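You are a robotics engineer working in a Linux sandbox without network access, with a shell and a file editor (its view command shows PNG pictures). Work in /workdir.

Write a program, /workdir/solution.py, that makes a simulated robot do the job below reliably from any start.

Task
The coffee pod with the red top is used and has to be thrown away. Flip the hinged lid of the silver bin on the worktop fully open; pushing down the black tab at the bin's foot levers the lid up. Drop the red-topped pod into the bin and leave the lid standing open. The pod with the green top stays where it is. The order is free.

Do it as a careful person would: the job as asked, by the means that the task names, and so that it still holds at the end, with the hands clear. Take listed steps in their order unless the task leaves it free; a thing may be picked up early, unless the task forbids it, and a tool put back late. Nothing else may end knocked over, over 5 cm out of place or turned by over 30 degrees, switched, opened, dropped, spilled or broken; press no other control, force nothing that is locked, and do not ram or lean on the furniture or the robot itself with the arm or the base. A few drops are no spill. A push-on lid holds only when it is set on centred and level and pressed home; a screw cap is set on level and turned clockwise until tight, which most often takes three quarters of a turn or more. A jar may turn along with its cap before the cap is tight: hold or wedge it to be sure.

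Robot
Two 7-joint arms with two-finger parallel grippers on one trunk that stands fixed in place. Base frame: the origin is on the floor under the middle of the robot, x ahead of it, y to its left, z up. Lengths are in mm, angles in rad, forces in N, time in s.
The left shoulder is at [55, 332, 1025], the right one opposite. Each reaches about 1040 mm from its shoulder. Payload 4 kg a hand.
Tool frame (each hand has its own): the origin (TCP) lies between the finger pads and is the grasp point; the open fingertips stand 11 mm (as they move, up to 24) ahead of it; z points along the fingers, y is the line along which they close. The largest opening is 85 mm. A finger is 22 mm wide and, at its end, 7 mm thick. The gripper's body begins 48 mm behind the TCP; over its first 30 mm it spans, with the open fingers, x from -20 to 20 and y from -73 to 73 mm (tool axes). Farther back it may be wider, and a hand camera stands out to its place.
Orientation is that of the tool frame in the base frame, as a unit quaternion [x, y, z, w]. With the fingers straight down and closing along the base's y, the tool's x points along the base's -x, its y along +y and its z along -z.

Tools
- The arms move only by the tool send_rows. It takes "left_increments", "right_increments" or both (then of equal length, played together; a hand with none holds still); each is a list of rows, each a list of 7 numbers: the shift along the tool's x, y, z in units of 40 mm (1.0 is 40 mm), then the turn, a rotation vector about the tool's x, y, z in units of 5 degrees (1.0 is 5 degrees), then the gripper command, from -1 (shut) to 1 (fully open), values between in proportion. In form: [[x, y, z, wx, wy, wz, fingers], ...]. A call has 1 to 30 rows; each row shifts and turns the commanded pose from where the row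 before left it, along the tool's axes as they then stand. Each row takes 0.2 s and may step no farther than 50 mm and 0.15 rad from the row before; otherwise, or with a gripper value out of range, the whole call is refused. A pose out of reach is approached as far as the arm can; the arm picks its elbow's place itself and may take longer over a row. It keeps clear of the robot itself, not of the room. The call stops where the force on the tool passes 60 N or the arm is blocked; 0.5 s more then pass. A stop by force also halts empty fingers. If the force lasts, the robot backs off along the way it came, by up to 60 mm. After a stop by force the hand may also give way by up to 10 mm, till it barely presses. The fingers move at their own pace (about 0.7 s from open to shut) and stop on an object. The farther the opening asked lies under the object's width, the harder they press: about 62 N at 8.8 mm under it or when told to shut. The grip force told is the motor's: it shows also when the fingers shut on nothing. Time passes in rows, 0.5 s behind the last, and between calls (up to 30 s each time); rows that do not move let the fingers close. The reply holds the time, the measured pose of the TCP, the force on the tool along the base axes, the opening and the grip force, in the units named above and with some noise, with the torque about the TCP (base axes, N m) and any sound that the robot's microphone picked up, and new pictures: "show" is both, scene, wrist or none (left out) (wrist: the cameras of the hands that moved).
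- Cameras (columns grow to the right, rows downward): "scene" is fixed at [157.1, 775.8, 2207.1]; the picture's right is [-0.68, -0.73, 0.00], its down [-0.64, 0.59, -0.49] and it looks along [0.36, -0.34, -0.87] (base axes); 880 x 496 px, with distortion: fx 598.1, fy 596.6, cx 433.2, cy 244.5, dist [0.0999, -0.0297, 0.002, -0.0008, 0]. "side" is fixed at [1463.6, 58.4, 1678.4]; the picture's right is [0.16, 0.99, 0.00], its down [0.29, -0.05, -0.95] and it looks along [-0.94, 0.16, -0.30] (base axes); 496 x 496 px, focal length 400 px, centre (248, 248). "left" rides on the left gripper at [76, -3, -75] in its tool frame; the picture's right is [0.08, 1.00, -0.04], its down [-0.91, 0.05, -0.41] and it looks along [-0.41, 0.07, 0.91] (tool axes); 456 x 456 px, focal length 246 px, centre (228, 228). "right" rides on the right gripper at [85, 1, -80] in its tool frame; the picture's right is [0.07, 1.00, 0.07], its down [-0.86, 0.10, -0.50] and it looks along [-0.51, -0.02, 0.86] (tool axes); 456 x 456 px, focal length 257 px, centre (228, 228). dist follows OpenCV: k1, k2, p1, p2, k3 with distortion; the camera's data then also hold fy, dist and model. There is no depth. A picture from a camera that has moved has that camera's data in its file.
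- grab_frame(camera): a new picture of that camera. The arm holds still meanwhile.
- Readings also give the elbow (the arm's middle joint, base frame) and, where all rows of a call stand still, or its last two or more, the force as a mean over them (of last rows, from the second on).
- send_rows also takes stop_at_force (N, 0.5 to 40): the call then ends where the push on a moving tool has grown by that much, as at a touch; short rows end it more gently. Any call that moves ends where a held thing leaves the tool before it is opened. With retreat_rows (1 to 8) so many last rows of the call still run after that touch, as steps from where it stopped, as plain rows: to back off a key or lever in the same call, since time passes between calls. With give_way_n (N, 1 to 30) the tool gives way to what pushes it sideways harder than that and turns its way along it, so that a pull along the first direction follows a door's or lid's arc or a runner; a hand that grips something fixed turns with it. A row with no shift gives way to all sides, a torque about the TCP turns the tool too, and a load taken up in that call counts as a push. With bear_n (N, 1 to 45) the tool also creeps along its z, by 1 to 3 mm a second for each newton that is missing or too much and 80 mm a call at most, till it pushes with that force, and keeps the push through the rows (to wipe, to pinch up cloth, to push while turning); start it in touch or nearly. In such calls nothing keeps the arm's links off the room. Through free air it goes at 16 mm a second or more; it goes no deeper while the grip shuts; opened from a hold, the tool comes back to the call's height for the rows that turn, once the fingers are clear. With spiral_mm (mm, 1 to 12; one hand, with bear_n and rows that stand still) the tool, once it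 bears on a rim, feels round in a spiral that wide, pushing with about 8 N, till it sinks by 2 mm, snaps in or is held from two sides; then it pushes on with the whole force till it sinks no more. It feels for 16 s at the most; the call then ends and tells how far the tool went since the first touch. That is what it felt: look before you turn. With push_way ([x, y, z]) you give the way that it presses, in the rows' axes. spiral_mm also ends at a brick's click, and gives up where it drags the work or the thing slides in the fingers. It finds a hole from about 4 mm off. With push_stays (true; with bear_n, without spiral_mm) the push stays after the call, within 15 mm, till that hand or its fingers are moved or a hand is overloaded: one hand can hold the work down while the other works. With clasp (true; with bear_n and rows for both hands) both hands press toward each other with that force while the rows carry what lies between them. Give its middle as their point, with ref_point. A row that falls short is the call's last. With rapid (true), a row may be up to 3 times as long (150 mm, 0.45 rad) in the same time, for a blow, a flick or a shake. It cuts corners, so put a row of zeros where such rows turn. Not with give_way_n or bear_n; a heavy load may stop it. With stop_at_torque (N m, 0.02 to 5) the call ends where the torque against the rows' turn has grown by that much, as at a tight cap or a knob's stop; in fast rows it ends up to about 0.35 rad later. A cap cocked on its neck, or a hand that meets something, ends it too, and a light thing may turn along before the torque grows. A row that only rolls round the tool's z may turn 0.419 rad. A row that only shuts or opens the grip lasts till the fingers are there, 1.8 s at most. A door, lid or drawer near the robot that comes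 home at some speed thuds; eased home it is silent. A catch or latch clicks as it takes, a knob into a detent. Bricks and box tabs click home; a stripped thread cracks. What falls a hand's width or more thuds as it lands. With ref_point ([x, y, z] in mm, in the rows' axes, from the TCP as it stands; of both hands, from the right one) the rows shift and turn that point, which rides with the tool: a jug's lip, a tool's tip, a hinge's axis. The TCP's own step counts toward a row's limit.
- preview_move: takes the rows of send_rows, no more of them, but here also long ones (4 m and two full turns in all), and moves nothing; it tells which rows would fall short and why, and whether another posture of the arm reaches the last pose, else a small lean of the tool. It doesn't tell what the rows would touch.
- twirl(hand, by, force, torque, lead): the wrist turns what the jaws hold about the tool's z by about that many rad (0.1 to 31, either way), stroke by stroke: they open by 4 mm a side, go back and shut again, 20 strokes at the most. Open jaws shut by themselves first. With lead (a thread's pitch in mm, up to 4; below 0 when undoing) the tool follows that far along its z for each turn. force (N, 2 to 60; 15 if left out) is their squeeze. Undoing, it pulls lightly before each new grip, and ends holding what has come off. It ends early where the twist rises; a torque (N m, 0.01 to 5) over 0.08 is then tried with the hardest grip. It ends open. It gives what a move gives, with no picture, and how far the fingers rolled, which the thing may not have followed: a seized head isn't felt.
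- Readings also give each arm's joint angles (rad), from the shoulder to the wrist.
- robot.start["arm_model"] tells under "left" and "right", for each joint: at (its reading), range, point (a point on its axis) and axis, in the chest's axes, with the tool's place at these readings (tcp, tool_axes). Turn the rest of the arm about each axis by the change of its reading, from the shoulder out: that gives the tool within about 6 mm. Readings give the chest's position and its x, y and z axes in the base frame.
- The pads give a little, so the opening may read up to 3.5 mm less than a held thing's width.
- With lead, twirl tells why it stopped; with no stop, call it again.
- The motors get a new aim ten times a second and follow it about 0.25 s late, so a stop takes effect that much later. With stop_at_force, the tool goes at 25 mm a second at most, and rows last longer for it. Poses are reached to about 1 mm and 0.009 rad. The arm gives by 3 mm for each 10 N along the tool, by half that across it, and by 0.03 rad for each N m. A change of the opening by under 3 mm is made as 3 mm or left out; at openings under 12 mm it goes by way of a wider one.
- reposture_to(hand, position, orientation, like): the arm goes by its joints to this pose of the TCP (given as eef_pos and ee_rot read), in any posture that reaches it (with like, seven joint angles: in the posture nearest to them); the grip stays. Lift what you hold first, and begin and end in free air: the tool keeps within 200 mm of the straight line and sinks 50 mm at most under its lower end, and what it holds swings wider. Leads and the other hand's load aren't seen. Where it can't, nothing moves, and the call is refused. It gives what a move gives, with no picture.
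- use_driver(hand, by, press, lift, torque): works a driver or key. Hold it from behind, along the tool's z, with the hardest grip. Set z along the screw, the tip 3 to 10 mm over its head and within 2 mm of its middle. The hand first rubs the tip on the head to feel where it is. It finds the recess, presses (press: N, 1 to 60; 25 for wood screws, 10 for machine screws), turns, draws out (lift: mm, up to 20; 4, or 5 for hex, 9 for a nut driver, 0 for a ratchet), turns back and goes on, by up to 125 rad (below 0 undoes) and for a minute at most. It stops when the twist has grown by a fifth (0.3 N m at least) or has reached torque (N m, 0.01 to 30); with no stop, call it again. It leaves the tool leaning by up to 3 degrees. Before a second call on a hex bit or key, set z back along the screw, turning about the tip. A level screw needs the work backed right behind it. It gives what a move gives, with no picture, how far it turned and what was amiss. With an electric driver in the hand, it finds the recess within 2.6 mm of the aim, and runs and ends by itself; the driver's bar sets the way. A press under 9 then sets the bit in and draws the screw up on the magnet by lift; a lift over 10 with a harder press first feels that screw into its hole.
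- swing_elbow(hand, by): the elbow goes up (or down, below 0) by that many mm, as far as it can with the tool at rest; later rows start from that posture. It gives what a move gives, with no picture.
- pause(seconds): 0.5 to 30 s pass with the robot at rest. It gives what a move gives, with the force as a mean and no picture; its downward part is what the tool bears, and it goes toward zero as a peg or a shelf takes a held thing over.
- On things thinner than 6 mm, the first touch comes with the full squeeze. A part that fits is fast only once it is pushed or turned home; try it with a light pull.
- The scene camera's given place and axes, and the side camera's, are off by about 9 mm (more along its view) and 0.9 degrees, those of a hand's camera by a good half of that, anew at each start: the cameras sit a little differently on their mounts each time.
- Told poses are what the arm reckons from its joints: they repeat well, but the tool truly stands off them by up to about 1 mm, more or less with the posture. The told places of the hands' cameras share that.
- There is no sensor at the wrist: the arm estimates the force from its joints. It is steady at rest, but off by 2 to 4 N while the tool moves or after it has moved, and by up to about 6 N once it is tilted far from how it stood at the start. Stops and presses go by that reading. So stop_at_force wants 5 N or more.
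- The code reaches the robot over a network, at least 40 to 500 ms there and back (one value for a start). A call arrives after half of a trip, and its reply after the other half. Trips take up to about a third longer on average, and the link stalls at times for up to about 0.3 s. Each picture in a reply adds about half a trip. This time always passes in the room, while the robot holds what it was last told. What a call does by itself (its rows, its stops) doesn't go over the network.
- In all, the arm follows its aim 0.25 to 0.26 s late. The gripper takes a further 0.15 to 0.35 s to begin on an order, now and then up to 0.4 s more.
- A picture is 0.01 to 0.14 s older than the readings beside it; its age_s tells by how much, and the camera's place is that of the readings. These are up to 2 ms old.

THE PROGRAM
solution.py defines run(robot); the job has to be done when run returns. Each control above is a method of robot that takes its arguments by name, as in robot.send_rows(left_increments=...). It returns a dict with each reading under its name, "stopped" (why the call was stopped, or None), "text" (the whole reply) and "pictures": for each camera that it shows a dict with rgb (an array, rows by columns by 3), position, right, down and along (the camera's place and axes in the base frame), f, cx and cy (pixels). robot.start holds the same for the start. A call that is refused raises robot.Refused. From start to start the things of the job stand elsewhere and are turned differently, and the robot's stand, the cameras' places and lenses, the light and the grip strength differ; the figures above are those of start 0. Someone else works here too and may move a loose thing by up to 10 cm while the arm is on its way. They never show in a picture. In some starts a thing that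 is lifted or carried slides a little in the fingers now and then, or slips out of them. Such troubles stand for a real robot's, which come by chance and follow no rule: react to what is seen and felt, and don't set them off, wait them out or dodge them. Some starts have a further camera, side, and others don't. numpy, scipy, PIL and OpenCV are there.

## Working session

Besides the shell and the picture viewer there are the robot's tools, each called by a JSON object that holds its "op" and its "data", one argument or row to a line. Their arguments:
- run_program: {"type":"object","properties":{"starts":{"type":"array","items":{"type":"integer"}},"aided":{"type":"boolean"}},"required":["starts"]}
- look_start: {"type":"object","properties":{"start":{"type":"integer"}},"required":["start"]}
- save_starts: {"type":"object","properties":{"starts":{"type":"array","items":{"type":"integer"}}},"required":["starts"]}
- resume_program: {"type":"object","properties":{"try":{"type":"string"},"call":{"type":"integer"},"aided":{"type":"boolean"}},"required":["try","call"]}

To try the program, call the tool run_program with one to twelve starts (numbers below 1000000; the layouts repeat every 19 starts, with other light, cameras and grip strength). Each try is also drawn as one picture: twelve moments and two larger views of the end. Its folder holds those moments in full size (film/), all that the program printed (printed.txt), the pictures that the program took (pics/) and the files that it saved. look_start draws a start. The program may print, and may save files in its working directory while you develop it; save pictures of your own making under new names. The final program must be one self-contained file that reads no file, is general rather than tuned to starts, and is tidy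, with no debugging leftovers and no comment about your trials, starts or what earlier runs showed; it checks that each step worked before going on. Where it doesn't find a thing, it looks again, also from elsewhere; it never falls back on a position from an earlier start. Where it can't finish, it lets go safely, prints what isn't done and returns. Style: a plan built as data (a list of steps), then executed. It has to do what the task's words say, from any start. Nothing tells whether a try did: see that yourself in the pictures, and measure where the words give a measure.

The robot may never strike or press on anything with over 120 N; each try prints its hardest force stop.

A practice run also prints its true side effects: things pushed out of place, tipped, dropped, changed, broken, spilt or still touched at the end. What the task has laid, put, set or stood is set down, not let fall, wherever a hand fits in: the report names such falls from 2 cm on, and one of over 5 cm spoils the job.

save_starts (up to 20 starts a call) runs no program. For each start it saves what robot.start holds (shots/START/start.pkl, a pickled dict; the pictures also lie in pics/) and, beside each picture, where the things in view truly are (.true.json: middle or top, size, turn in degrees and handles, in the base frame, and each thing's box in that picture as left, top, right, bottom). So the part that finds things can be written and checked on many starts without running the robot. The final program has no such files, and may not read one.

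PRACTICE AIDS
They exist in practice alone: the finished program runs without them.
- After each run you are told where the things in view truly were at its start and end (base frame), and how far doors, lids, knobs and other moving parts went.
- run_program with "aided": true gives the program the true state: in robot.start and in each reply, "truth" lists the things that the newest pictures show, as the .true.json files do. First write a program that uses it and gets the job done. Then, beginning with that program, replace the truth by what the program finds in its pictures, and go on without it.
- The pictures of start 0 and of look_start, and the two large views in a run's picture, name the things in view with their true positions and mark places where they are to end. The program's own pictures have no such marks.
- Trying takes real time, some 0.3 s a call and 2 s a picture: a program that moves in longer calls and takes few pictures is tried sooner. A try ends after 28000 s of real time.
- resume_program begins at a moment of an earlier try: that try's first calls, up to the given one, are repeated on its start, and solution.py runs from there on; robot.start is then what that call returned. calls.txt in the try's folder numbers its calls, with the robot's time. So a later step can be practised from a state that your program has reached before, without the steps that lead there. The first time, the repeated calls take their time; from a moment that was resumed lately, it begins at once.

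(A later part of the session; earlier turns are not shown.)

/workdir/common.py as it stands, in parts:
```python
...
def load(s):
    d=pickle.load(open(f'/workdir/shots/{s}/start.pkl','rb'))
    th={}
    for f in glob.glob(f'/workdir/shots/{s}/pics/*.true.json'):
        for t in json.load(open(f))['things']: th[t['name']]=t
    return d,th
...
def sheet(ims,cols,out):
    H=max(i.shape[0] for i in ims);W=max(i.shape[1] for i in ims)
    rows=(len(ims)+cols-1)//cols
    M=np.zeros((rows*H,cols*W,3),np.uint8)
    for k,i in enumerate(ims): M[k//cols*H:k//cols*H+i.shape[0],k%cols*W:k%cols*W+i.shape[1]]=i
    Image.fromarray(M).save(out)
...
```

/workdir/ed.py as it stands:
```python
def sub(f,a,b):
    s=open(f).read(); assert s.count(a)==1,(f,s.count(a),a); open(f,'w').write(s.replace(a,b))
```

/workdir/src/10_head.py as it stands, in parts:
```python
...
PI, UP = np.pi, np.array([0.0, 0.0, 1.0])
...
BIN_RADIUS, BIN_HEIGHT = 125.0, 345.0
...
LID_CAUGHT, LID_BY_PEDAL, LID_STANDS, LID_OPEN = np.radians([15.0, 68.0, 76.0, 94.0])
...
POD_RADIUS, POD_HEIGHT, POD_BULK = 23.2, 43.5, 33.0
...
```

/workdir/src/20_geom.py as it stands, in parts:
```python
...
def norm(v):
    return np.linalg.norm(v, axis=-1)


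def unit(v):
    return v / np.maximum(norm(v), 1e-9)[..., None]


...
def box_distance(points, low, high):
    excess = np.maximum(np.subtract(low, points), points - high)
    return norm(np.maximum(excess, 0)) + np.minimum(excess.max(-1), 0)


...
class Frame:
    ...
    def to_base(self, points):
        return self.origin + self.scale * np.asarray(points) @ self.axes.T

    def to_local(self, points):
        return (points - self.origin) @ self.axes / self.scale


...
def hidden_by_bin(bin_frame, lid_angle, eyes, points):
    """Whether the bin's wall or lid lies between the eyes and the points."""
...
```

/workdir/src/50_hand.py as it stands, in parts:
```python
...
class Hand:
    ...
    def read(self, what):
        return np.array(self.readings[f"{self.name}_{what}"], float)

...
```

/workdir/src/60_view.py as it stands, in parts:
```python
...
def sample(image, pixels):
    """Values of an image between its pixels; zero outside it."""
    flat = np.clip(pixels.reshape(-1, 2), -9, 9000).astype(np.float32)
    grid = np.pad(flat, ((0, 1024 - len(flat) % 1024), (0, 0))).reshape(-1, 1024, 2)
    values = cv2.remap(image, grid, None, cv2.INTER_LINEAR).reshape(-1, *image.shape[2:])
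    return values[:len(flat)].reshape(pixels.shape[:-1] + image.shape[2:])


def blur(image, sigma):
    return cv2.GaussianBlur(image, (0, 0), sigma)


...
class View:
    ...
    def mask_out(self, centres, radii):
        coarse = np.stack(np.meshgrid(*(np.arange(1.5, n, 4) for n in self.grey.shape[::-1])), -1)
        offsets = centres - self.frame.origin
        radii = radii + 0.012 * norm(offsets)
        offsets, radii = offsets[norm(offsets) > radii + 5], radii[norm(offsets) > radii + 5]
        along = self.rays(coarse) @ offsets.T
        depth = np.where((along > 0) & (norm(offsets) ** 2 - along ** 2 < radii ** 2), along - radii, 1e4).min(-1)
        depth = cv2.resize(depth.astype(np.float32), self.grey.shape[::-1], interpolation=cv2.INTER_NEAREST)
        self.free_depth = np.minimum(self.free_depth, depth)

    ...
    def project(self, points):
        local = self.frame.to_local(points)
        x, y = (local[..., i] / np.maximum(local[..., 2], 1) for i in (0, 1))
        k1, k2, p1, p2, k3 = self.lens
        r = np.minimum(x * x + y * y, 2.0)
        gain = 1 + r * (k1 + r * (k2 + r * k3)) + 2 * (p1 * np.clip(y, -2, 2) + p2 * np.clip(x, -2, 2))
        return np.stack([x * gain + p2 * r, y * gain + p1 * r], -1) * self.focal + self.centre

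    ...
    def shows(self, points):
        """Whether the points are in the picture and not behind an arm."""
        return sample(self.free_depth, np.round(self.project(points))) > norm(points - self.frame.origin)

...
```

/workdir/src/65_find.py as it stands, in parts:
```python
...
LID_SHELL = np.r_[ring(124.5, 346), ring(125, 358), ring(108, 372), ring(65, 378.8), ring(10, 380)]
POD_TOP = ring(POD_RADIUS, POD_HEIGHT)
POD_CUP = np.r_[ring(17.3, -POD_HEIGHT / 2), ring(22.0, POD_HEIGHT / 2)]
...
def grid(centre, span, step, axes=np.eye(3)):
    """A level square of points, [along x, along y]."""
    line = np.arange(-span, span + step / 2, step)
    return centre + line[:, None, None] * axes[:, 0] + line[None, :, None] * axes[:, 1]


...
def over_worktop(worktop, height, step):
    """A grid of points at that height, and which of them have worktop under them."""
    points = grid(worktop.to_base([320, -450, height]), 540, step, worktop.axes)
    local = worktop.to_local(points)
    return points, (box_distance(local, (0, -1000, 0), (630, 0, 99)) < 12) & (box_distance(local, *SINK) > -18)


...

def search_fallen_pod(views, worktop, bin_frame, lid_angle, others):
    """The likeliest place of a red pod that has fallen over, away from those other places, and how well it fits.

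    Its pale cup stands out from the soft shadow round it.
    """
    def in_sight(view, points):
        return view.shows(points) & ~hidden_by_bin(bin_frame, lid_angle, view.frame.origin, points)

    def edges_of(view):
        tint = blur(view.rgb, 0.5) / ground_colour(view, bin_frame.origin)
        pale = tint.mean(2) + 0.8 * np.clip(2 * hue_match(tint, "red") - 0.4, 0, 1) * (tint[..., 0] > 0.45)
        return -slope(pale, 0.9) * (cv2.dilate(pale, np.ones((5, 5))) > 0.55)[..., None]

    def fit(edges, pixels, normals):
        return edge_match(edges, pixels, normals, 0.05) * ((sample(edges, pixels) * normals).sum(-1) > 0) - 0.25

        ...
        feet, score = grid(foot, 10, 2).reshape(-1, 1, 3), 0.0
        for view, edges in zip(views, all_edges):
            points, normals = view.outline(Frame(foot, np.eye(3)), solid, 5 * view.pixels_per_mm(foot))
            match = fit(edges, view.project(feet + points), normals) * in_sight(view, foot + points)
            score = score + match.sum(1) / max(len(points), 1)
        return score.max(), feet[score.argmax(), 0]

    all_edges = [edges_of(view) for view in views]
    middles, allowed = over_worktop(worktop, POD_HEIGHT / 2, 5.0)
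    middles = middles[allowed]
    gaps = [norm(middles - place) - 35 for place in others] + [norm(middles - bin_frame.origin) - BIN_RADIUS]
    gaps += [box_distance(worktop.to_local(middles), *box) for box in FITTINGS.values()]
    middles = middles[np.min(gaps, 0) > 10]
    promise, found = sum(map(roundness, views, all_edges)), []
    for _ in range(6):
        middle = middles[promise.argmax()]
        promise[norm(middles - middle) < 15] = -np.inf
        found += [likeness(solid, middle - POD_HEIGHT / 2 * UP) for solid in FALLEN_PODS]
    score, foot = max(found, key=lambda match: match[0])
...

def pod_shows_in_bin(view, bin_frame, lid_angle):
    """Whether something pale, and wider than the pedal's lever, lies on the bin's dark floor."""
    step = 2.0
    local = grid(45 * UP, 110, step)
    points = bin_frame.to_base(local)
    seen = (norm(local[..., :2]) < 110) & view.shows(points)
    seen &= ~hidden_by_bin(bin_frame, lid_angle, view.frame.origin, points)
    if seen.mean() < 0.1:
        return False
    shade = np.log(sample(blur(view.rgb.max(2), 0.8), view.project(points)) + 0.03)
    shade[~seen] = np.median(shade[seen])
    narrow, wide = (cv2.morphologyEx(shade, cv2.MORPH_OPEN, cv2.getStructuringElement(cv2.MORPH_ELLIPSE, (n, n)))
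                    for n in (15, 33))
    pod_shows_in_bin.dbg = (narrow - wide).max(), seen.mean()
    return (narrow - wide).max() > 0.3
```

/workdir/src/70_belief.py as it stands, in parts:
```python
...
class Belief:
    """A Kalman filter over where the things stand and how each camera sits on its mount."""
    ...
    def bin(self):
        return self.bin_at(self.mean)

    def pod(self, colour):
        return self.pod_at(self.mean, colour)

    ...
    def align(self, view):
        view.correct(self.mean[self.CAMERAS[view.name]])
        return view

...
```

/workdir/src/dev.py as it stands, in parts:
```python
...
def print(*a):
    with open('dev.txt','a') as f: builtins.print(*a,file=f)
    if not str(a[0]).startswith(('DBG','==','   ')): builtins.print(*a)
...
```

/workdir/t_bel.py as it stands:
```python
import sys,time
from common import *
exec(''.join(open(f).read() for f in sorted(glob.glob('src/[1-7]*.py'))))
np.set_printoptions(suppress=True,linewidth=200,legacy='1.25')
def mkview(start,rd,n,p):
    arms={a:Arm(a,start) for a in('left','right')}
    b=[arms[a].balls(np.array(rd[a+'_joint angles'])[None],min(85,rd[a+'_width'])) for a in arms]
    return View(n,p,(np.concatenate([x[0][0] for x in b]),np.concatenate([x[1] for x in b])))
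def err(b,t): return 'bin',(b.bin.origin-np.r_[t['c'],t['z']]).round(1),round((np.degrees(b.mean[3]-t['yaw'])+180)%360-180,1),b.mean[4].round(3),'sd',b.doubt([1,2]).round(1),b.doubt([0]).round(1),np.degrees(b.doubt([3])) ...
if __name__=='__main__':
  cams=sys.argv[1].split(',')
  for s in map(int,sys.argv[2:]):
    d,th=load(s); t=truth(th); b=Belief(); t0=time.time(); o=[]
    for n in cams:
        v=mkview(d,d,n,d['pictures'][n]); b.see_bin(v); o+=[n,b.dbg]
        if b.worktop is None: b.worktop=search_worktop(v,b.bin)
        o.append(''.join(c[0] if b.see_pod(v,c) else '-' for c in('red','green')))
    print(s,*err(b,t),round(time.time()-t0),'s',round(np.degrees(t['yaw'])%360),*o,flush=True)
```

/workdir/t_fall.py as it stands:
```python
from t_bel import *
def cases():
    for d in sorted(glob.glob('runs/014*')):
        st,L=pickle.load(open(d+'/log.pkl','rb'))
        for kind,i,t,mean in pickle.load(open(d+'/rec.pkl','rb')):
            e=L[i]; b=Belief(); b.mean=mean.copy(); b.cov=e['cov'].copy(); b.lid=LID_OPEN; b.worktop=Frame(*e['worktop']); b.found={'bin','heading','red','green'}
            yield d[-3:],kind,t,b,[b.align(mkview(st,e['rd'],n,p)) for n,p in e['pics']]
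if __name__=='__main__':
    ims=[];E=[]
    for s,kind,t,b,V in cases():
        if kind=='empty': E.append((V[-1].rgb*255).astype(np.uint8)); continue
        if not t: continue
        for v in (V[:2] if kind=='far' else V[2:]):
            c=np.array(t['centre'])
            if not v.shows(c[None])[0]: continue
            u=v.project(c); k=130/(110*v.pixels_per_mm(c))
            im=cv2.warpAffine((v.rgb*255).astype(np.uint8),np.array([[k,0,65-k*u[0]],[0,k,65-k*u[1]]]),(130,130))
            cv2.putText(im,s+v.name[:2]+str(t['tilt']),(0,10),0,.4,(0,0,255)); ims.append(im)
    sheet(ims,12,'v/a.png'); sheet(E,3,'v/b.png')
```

View /workdir/v/b.png

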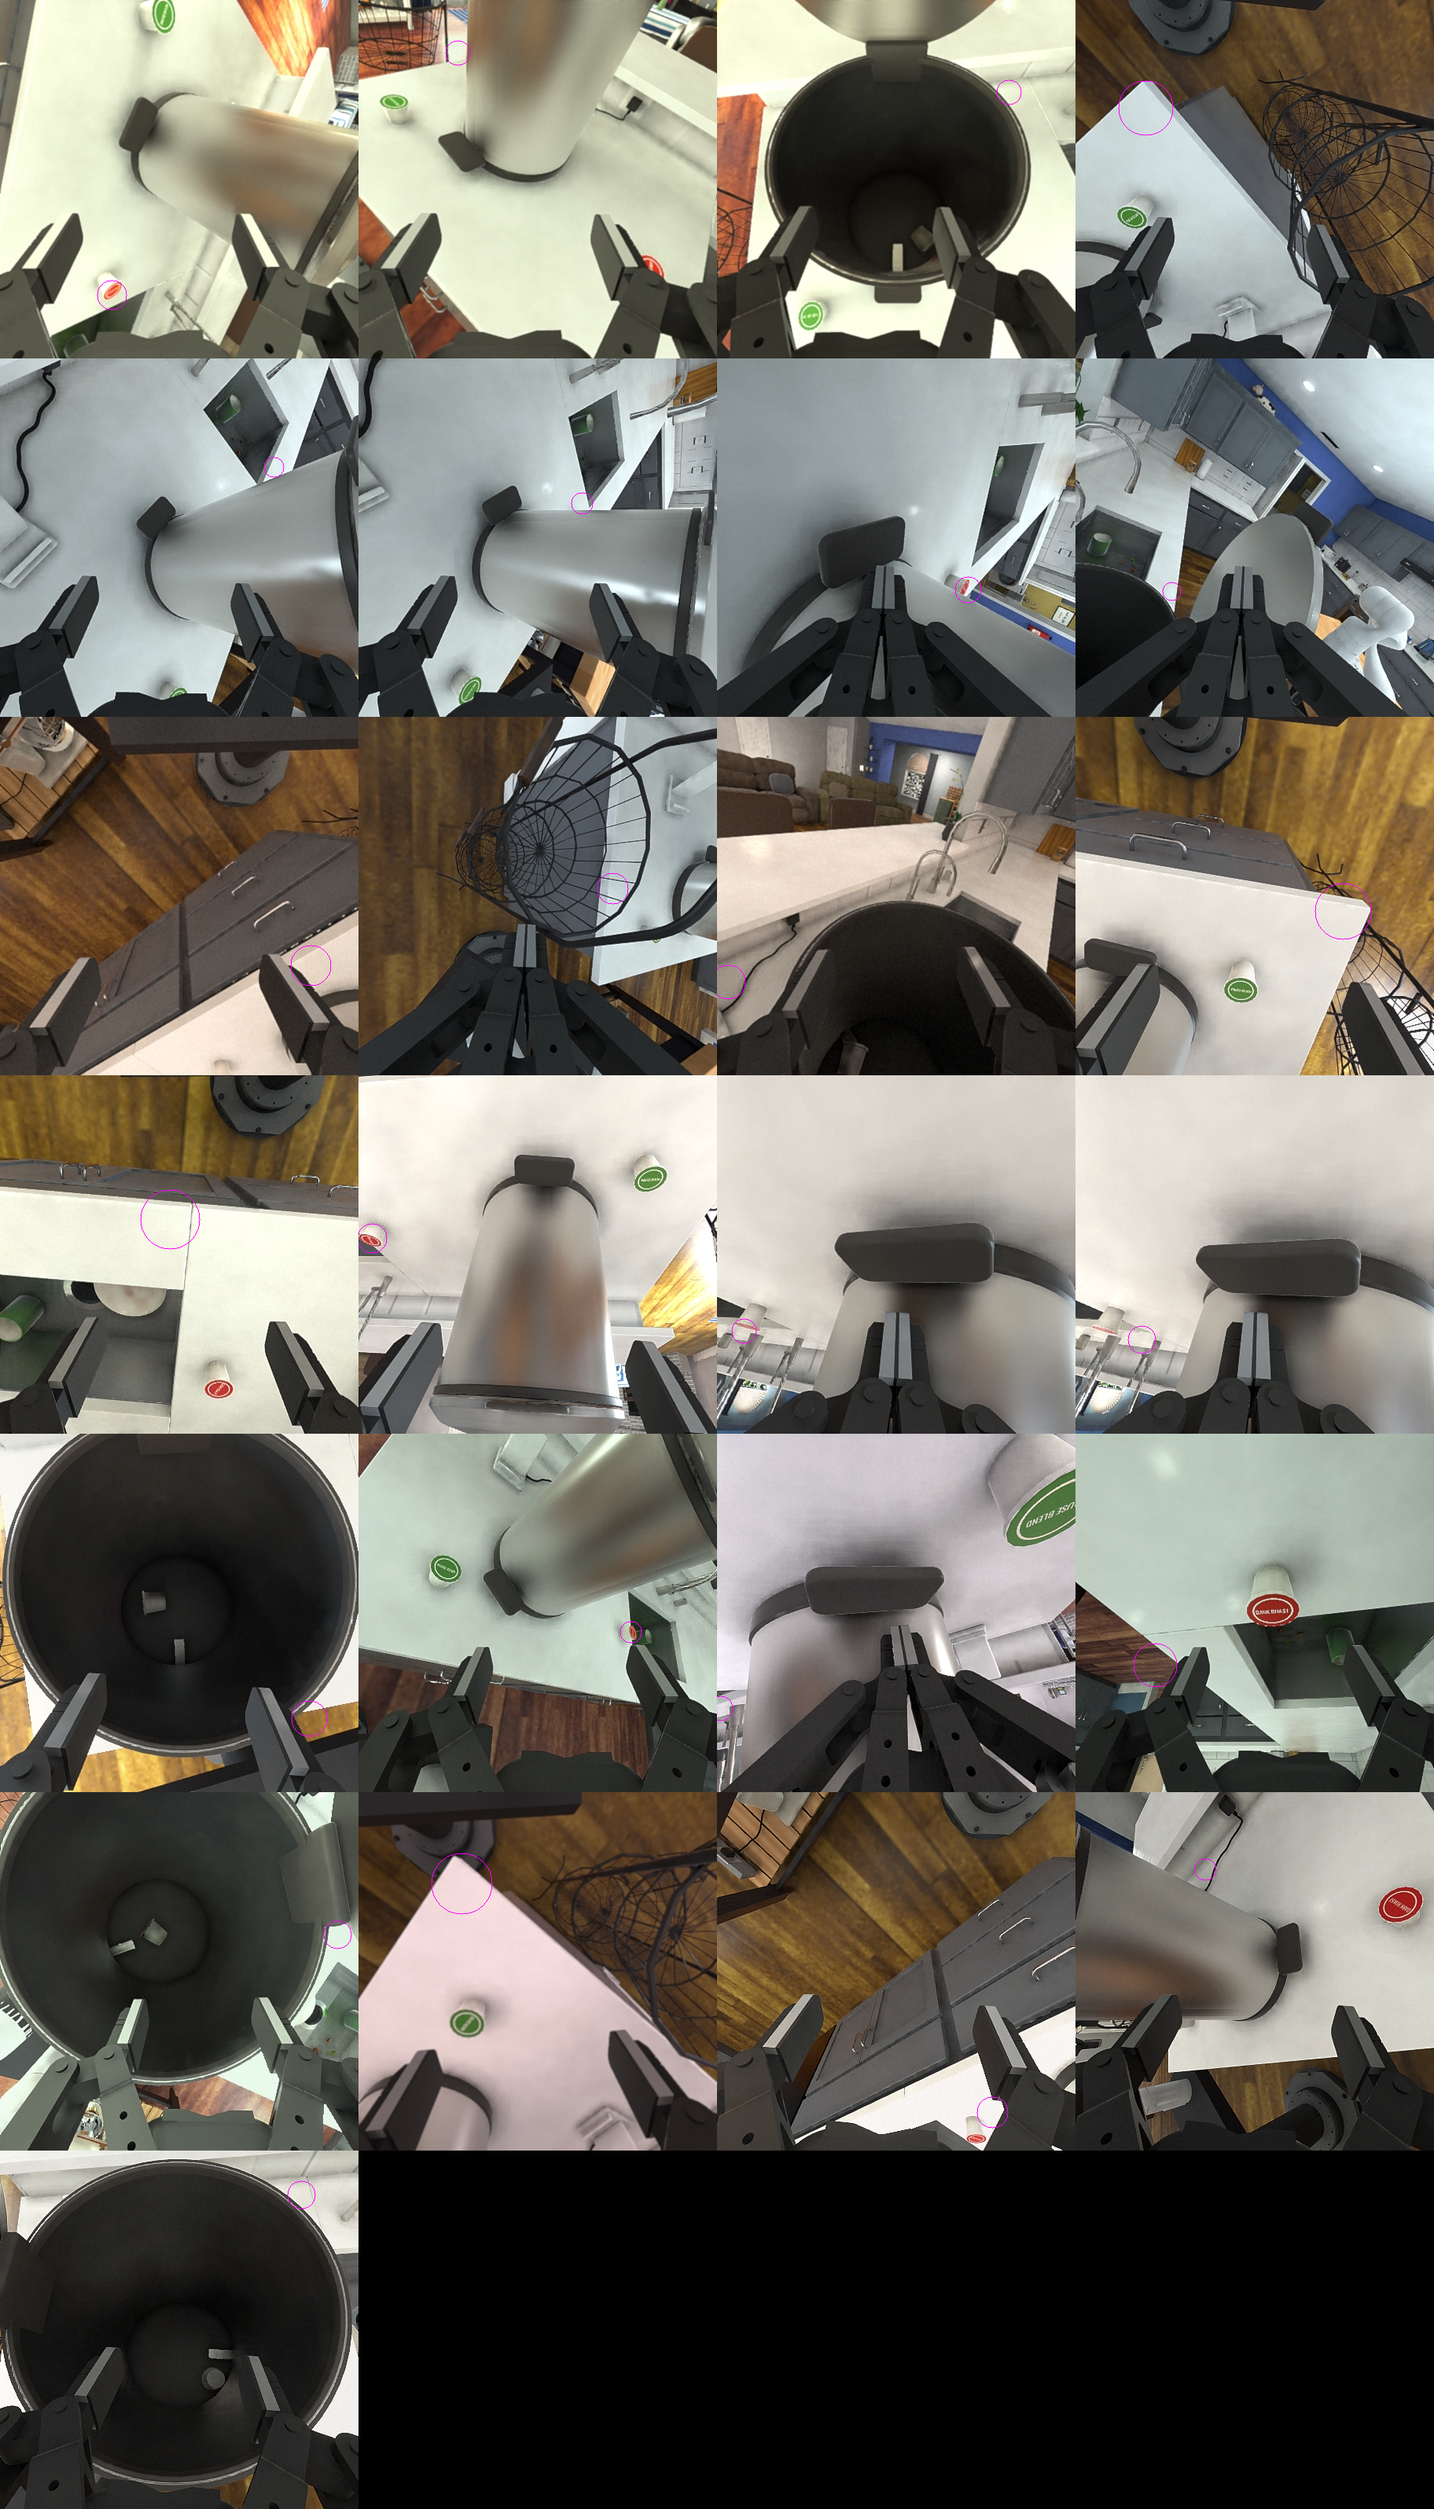

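```bash
cd /workdir && python - <<'E'
from ed import sub
f='src/65_find.py'
sub(f,'''def search_fallen_pod(views, worktop, bin_frame, lid_angle, others):
    """The likeliest place of a red pod that has fallen over, away from those other places, and how well it fits.

    Its pale cup stands out from the soft shadow round it.
    """
    def in_sight(view, points):
        return view.shows(points) & ~hidden_by_bin(bin_frame, lid_angle, view.frame.origin, points)
''','''def search_fallen_pod(views, worktop, bin_frame, lid_angle, green, earlier=()):
    """The likeliest place of a red pod that has fallen over, and how well it fits.

    Its pale cup stands out from the soft shadow round it. Edges that the same cameras showed earlier don't count.
    """
    def in_sight(view, points):
        steep = unit(view.frame.origin - points)[..., 2] > 0.5
        return steep & view.shows(points) & ~hidden_by_bin(bin_frame, lid_angle, view.frame.origin, points)
''')
sub(f,'''    middles, allowed = over_worktop(worktop, POD_HEIGHT / 2, 5.0)
''','''    for edges, view in zip(all_edges, earlier):
        edges[norm(edges - edges_of(view)) < 0.5 * norm(edges)] = 0
    middles, allowed = over_worktop(worktop, POD_HEIGHT / 2, 5.0)
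''')
sub(f,'''[norm(middles - place) - 35 for place in others] + [norm(middles - bin_frame.origin) - BIN_RADIUS]''','''[norm(middles - green) - 35, norm(middles - bin_frame.origin) - BIN_RADIUS]''')
sub(f,'''    """Whether something pale, and wider than the pedal's lever, lies on the bin's dark floor."""
    step = 2.0
    local = grid(45 * UP, 110, step)
    points = bin_frame.to_base(local)
    seen = (norm(local[..., :2]) < 110) & view.shows(points)
''','''    """Whether something pale lies on the bin's dark floor, besides the pedal's lever."""
    local = grid(30 * UP, 120, 2.0)
    points = bin_frame.to_base(local)
    seen = (norm(local[..., :2]) < 116) & (box_distance(local, *LEVER) > 6) & view.shows(points)
''')
sub(f,'for n in (15, 33))','for n in (9, 33))')
sub(f,'''POD_TOP = ''','''LEVER = ((60, -12, 0), (125, 12, 45))
POD_TOP = ''')
sub('src/60_view.py','radii = radii + 0.012 * norm(offsets)','radii = radii + 3 + 0.01 * norm(offsets)')
E
cat > t_fall2.py <<'E'
from t_fall import *
E={}
for s,kind,t,b,V in cases():
    if s not in sys.argv[1:]: continue
    if kind=='empty':
        st,L=pickle.load(open(f'runs/014_start{s}/log.pkl','rb')); E=[b.align(mkview(st,L[0]['rd'],n,p)) for n,p in L[0]['pics'][:2]]
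        pod_shows_in_bin(V[-1],b.bin,b.lid); print(s,'far empty',pod_shows_in_bin.dbg); continue
    if not t: continue
    c=np.array(t['centre']); o=[]; t0=time.time()
    for vs in ((V[:1],V[:2]) if kind=='far' else (V[2:],)):
        search_fallen_pod(vs,b.worktop,b.bin,b.lid,b.pod('green').origin,E if kind=='far' else ()); sc,f,rv=search_fallen_pod.dbg
        o.append(f"{''.join(str(int(v.shows(c[None])[0] and not hidden_by_bin(b.bin,b.lid,v.frame.origin,c[None])[0])) for v in vs)} {sc:.2f}/{rv:.2f} err {norm((f-c)[:2]):.0f} {b.worktop.to_local(f)[:2].round() if norm((f-c)[:2])>15 else ''}")
    print(s,kind,t['tilt'],' | '.join(o),flush=True)
E
cat > t_in.py <<'E'
from t_bel import *
for d in sys.argv[1:]:
    st,L=pickle.load(open(d+'/log.pkl','rb')); e=L[-2]; b=Belief(); b.mean=L[-1]['mean'].copy()
    n,p=e['pics'][-1]; v=b.align(mkview(st,e['rd'],n,p)); pod_shows_in_bin.dbg=None; print(d[-3:],n,pod_shows_in_bin(v,b.bin,LID_OPEN),pod_shows_in_bin.dbg)
E
export OMP_NUM_THREADS=1; (python t_fall2.py 202 203 204 > /tmp/a &  python t_fall2.py 206 208 217 > /tmp/b; wait); cat /tmp/a /tmp/b | grep far | cut -c1-110;  cat /tmp/a /tmp/b | grep "near\|close" | awk '{printf "%s(%s) ", $5,$7}'; python t_in.py runs/012* runs/013*
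```

```text
202 far empty (0.75033355, 0.6806912096168295)
202 far 180 1 0.20/0.00 err 84 [ 362. -627.] | 10 0.11/0.00 err 89 [ 363. -635.]
202 far 180 1 0.08/0.02 err 239 [  64. -535.] | 11 -0.02/-0.12 err 3 
203 far empty (0.62988114, 0.6691482822211597)
203 far 0 1 0.47/0.09 err 17 [ 310. -621.] | 11 0.38/-0.04 err 13 
203 far 0 1 0.40/0.00 err 26 [ 301. -624.] | 11 0.41/0.04 err 13 
203 far 180 1 0.28/0.13 err 7  | 11 0.25/0.01 err 3 
203 far 180 1 0.16/0.12 err 6  | 11 0.22/-0.09 err 3 
203 far 82 0 0.10/0.06 err 118 [ 260. -727.] | 01 0.00/-0.03 err 177 [ 265. -661.]
203 far 82 0 0.07/0.03 err 94 [ 259. -760.] | 01 0.00/-0.01 err 303 [ -20. -600.]
203 far 82 1 0.67/0.14 err 1  | 11 0.94/0.03 err 1 
203 far 82 1 0.71/0.21 err 3  | 11 1.00/-0.02 err 1 
204 far empty (0.7484968, 0.5110306673041459)
204 far 82 1 0.32/0.30 err 65 [ 260. -669.] | 11 0.64/0.18 err 4 
204 far 82 1 0.24/0.21 err 5  | 10 0.58/0.09 err 5 
204 far 180 1 0.22/0.18 err 147 [ 265. -642.] | 10 0.24/0.18 err 159 [ 252. -643.]
204 far 180 1 0.21/0.12 err 195 [ 215. -671.] | 10 0.12/0.12 err 6 
204 far 82 0 0.17/0.14 err 67 [ 247. -664.] | 00 0.28/0.17 err 442 [ 585. -451.]
204 far 82 1 0.35/0.33 err 64 [ 213. -673.] | 11 0.57/0.16 err 3 
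204 far 82 1 0.45/0.23 err 9  | 10 0.45/0.23 err 9 
204 far 82 1 0.48/0.25 err 2  | 10 0.44/0.17 err 2 
206 far empty (0.8588221, 0.6806912096168295)
206 far 82 0 0.12/0.08 err 527 [  82. -224.] | 01 0.18/0.12 err 22 [ 161. -724.]
206 far 82 0 0.16/0.09 err 512 [  78. -240.] | 01 0.18/0.16 err 10 
206 far 82 0 0.13/0.05 err 720 [  92. -227.] | 00 0.13/-0.04 err 720 [  92. -227.]
206 far 82 0 0.21/0.08 err 718 [  85. -232.] | 00 0.21/-0.07 err 718 [  85. -232.]
208 far empty (0.62184715, 0.5212075677890854)
208 far 82 0 0.16/0.01 err 576 [ 111. -202.] | 01 0.25/0.05 err 8 
208 far 82 1 0.28/0.18 err 3  | 11 0.19/-0.06 err 11 
208 far 82 1 0.67/0.18 err 2  | 11 0.96/0.03 err 2 
208 far 82 1 0.64/0.18 err 2  | 11 0.71/-0.17 err 3 
217 far empty (0.6547351, 0.6578785602076361)
217 far 82 1 0.57/0.27 err 3  | 11 0.58/0.14 err 3 
217 far 82 1 0.53/0.26 err 3  | 11 0.55/0.03 err 3 
217 far 82 1 0.33/0.18 err 7  | 11 0.23/0.11 err 5 
217 far 82 1 0.33/0.25 err 2  | 11 0.26/0.04 err 0 
217 far 82 0 0.25/0.15 err 851 [ 33. -28.] | 01 0.33/0.16 err 5 
217 far 82 0 0.24/0.18 err 849 [ 33. -30.] | 01 0.29/0.15 err 5 
217 far 82 1 0.25/0.21 err 825 [ 33. -30.] | 11 0.33/0.13 err 6 
217 far 82 1 0.30/0.25 err 4  | 11 0.45/-0.03 err 4 
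0.42/0.15(1) 0.55/-0.00(0) 0.43/0.00(6) 0.30/0.12(6) 0.24/0.13(6) 0.66/0.22(2) 0.55/0.18(1) 0.61/0.28(1) 0.69/0.21(2) 0.67/0.14(0) 0.59/0.28(2) 0.61/0.14(1) 0.55/0.26(1) 0.44/0.11(1) 0.56/0.22(2) 0.69/0.03(0) 0.61/0.11(1) 0.55/0.28(1) 0.62/0.23(0) 0.68/0.12(1) 0.48/0.20(3) 0.46/0.17(2) 0.49/0.08(1) 0.64/0.18(1) 0.54/0.10(4) 0.56/-0.10(4) 0.46/0.24(3) 0.42/0.10(2) 0.34/0.18(0) 0.53/0.23(2) 0.45/0.06(2) 0.47/0.07(1) 0.62/0.13(1) 0.45/0.12(1) 0.61/0.16(2) 0.41/0.06(3) 0.40/0.01(1) 0.62/0.11(1) 0.41/0.12(3) 0.34/0.07(3) 0.57/0.14(2) 0.51/0.08(1) 0.41/0.17(1) 0.63/0.07(0) 0.61/0.08(1) 0.60/0.17(1) t11 right True (0.9372827, 0.662044942285363)
t17 left True (1.1406641, 0.6638207772693122)
190 left True (1.0613883, 0.6806912096168295)
191 left True (1.5535272, 0.6806912096168295)
192 left True (1.01492, 0.6806912096168295)
193 right True (1.0707177, 0.5604125401270404)
194 right False None
195 left False None
196 right True (0.7374964, 0.5546069257564374)
197 right False None
198 left True (1.1791441, 0.6806912096168295)
199 right True (1.0697618, 0.6806912096168295)
200 right True (1.0284008, 0.6285772829724745)
207 left True (1.1615202, 0.6805546069257564)
```

```bash
cd /workdir && cat > t_in2.py <<'E'
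from t_fall import *
def rect(v,b):
    im=sample(v.rgb,v.project(b.bin.to_base(grid(30*UP,130,1.)))); im=(np.sqrt(im)*255).astype(np.uint8).copy()
    im[~v.shows(b.bin.to_base(grid(30*UP,130,1.))),2]=200
    cv2.rectangle(im,(130+LEVER[0][1],130+LEVER[0][0]),(130+LEVER[1][1],130+LEVER[1][0]),(255,0,0)); cv2.circle(im,(130,130),116,(0,255,0)); return im
ims=[rect(V[-1],b) for s,kind,t,b,V in cases() if kind=='empty']
for d in sorted(glob.glob('runs/01[23]*')):
    st,L=pickle.load(open(d+'/log.pkl','rb')); e=L[-2]; b=Belief(); b.mean=L[-1]['mean'].copy()
    n,p=e['pics'][-1]
    if d[-3:] not in('194','195'): ims.append(rect(b.align(mkview(st,e['rd'],n,p)),b))
sheet(ims,6,'v/a.png')
E
python t_in2.py
```

```text
(no output)
```

View /workdir/v/a.png

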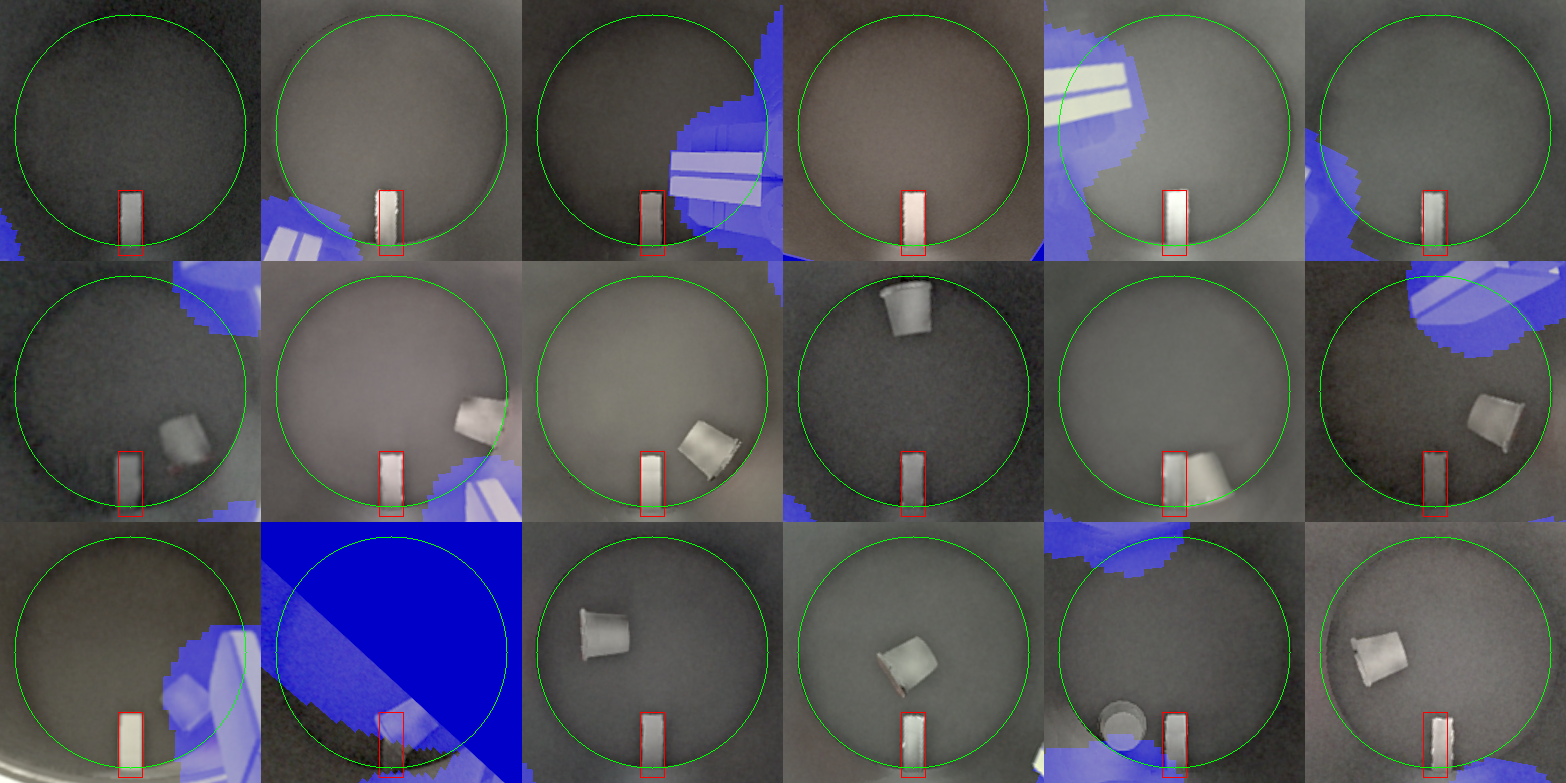

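```bash
cd /workdir && python - <<'E'
from ed import sub
f='src/65_find.py'
s=open(f).read(); i=s.index('def pod_shows_in_bin')
s=s[:i]+'''def pod_shows_in_bin(view, bin_frame, lid_angle):
    """Whether something pale lies on the bin's dark floor, besides the pedal's lever."""
    def without_specks(size, unseen):
        disc = cv2.getStructuringElement(cv2.MORPH_ELLIPSE, (size, size))
        return cv2.morphologyEx(np.where(seen, shade, unseen), cv2.MORPH_OPEN, disc)

    local = grid(30 * UP, 120, 2.0)
    points = bin_frame.to_base(local)
    seen = (norm(local[..., :2]) < 116) & (box_distance(local, *LEVER) > 6) & view.shows(points)
    seen &= ~hidden_by_bin(bin_frame, lid_angle, view.frame.origin, points)
    shade = np.log(sample(blur(view.rgb.max(2), 0.8), view.project(points)) + 0.03)
    pod_shows_in_bin.dbg = (without_specks(9, -9) - without_specks(33, 9)).max(), seen.mean()
    return (without_specks(9, -9) - without_specks(33, 9)).max() > 0.3


'''
open(f,'w').write(s)
E
python t_in.py runs/012* runs/013*; python - <<'E'
from t_fall import *
for s,kind,t,b,V in cases():
    if kind=='empty': pod_shows_in_bin(V[-1],b.bin,b.lid); print(s,pod_shows_in_bin.dbg)
for d in sorted(glob.glob('runs/01[234]*')):
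    st,L=pickle.load(open(d+'/log.pkl','rb')); M=np.array([e['mean'][[1,2,6,7,8,9]] for e in L[2:]])
    print(d[-3:],np.ptp(M,axis=0).round())
E
```

```text
t11 right True (0.9372827, 0.662044942285363)
t17 left True (1.1406641, 0.6638207772693122)
190 left True (1.0613883, 0.6806912096168295)
191 left True (1.5535272, 0.6806912096168295)
192 left True (0.5414593, 0.6806912096168295)
193 right True (1.0707177, 0.5604125401270404)
194 right False (-18.0, 0.0)
195 left False (-18.0, 0.0)
196 right False (0.1265657, 0.5546069257564374)
197 right False (0.1639328, 0.05252373471757393)
198 left True (1.1791441, 0.6806912096168295)
199 right True (1.0697618, 0.6806912096168295)
200 right True (1.0284008, 0.6285772829724745)
207 left True (1.1615202, 0.6805546069257564)
202 (0.16912007, 0.6806912096168295)
203 (0.18555236, 0.6691482822211597)
204 (0.08755374, 0.5110306673041459)
206 (0.09134507, 0.6806912096168295)
208 (0.09037602, 0.5212075677890854)
217 (0.20209455, 0.6578785602076361)
t11 [1. 0. 0. 1. 1. 0.]
t17 [3. 3. 3. 6. 2. 2.]
190 [2. 2. 2. 2. 3. 2.]
191 [4. 3. 3. 4. 3. 2.]
192 [2. 1. 3. 0. 1. 3.]
193 [0. 0. 0. 1. 0. 1.]
194 [3. 4. 5. 7. 1. 3.]
195 [  3.   3.   4.   4. 590. 317.]
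196 [1. 2. 2. 3. 0. 2.]
197 [1. 1. 2. 2. 0. 1.]
198 [3. 4. 2. 4. 3. 4.]
199 [1. 1. 1. 1. 0. 2.]
200 [0. 1. 1. 0. 1. 1.]
207 [2. 2. 4. 2. 2. 3.]
202 [1. 1. 2. 2. 1. 1.]
203 [3. 3. 3. 4. 3. 4.]
204 [2. 3. 3. 3. 2. 2.]
206 [0. 2. 0. 2. 0. 1.]
208 [1. 2. 1. 2. 2. 4.]
217 [1. 2. 1. 3. 1. 2.]
```

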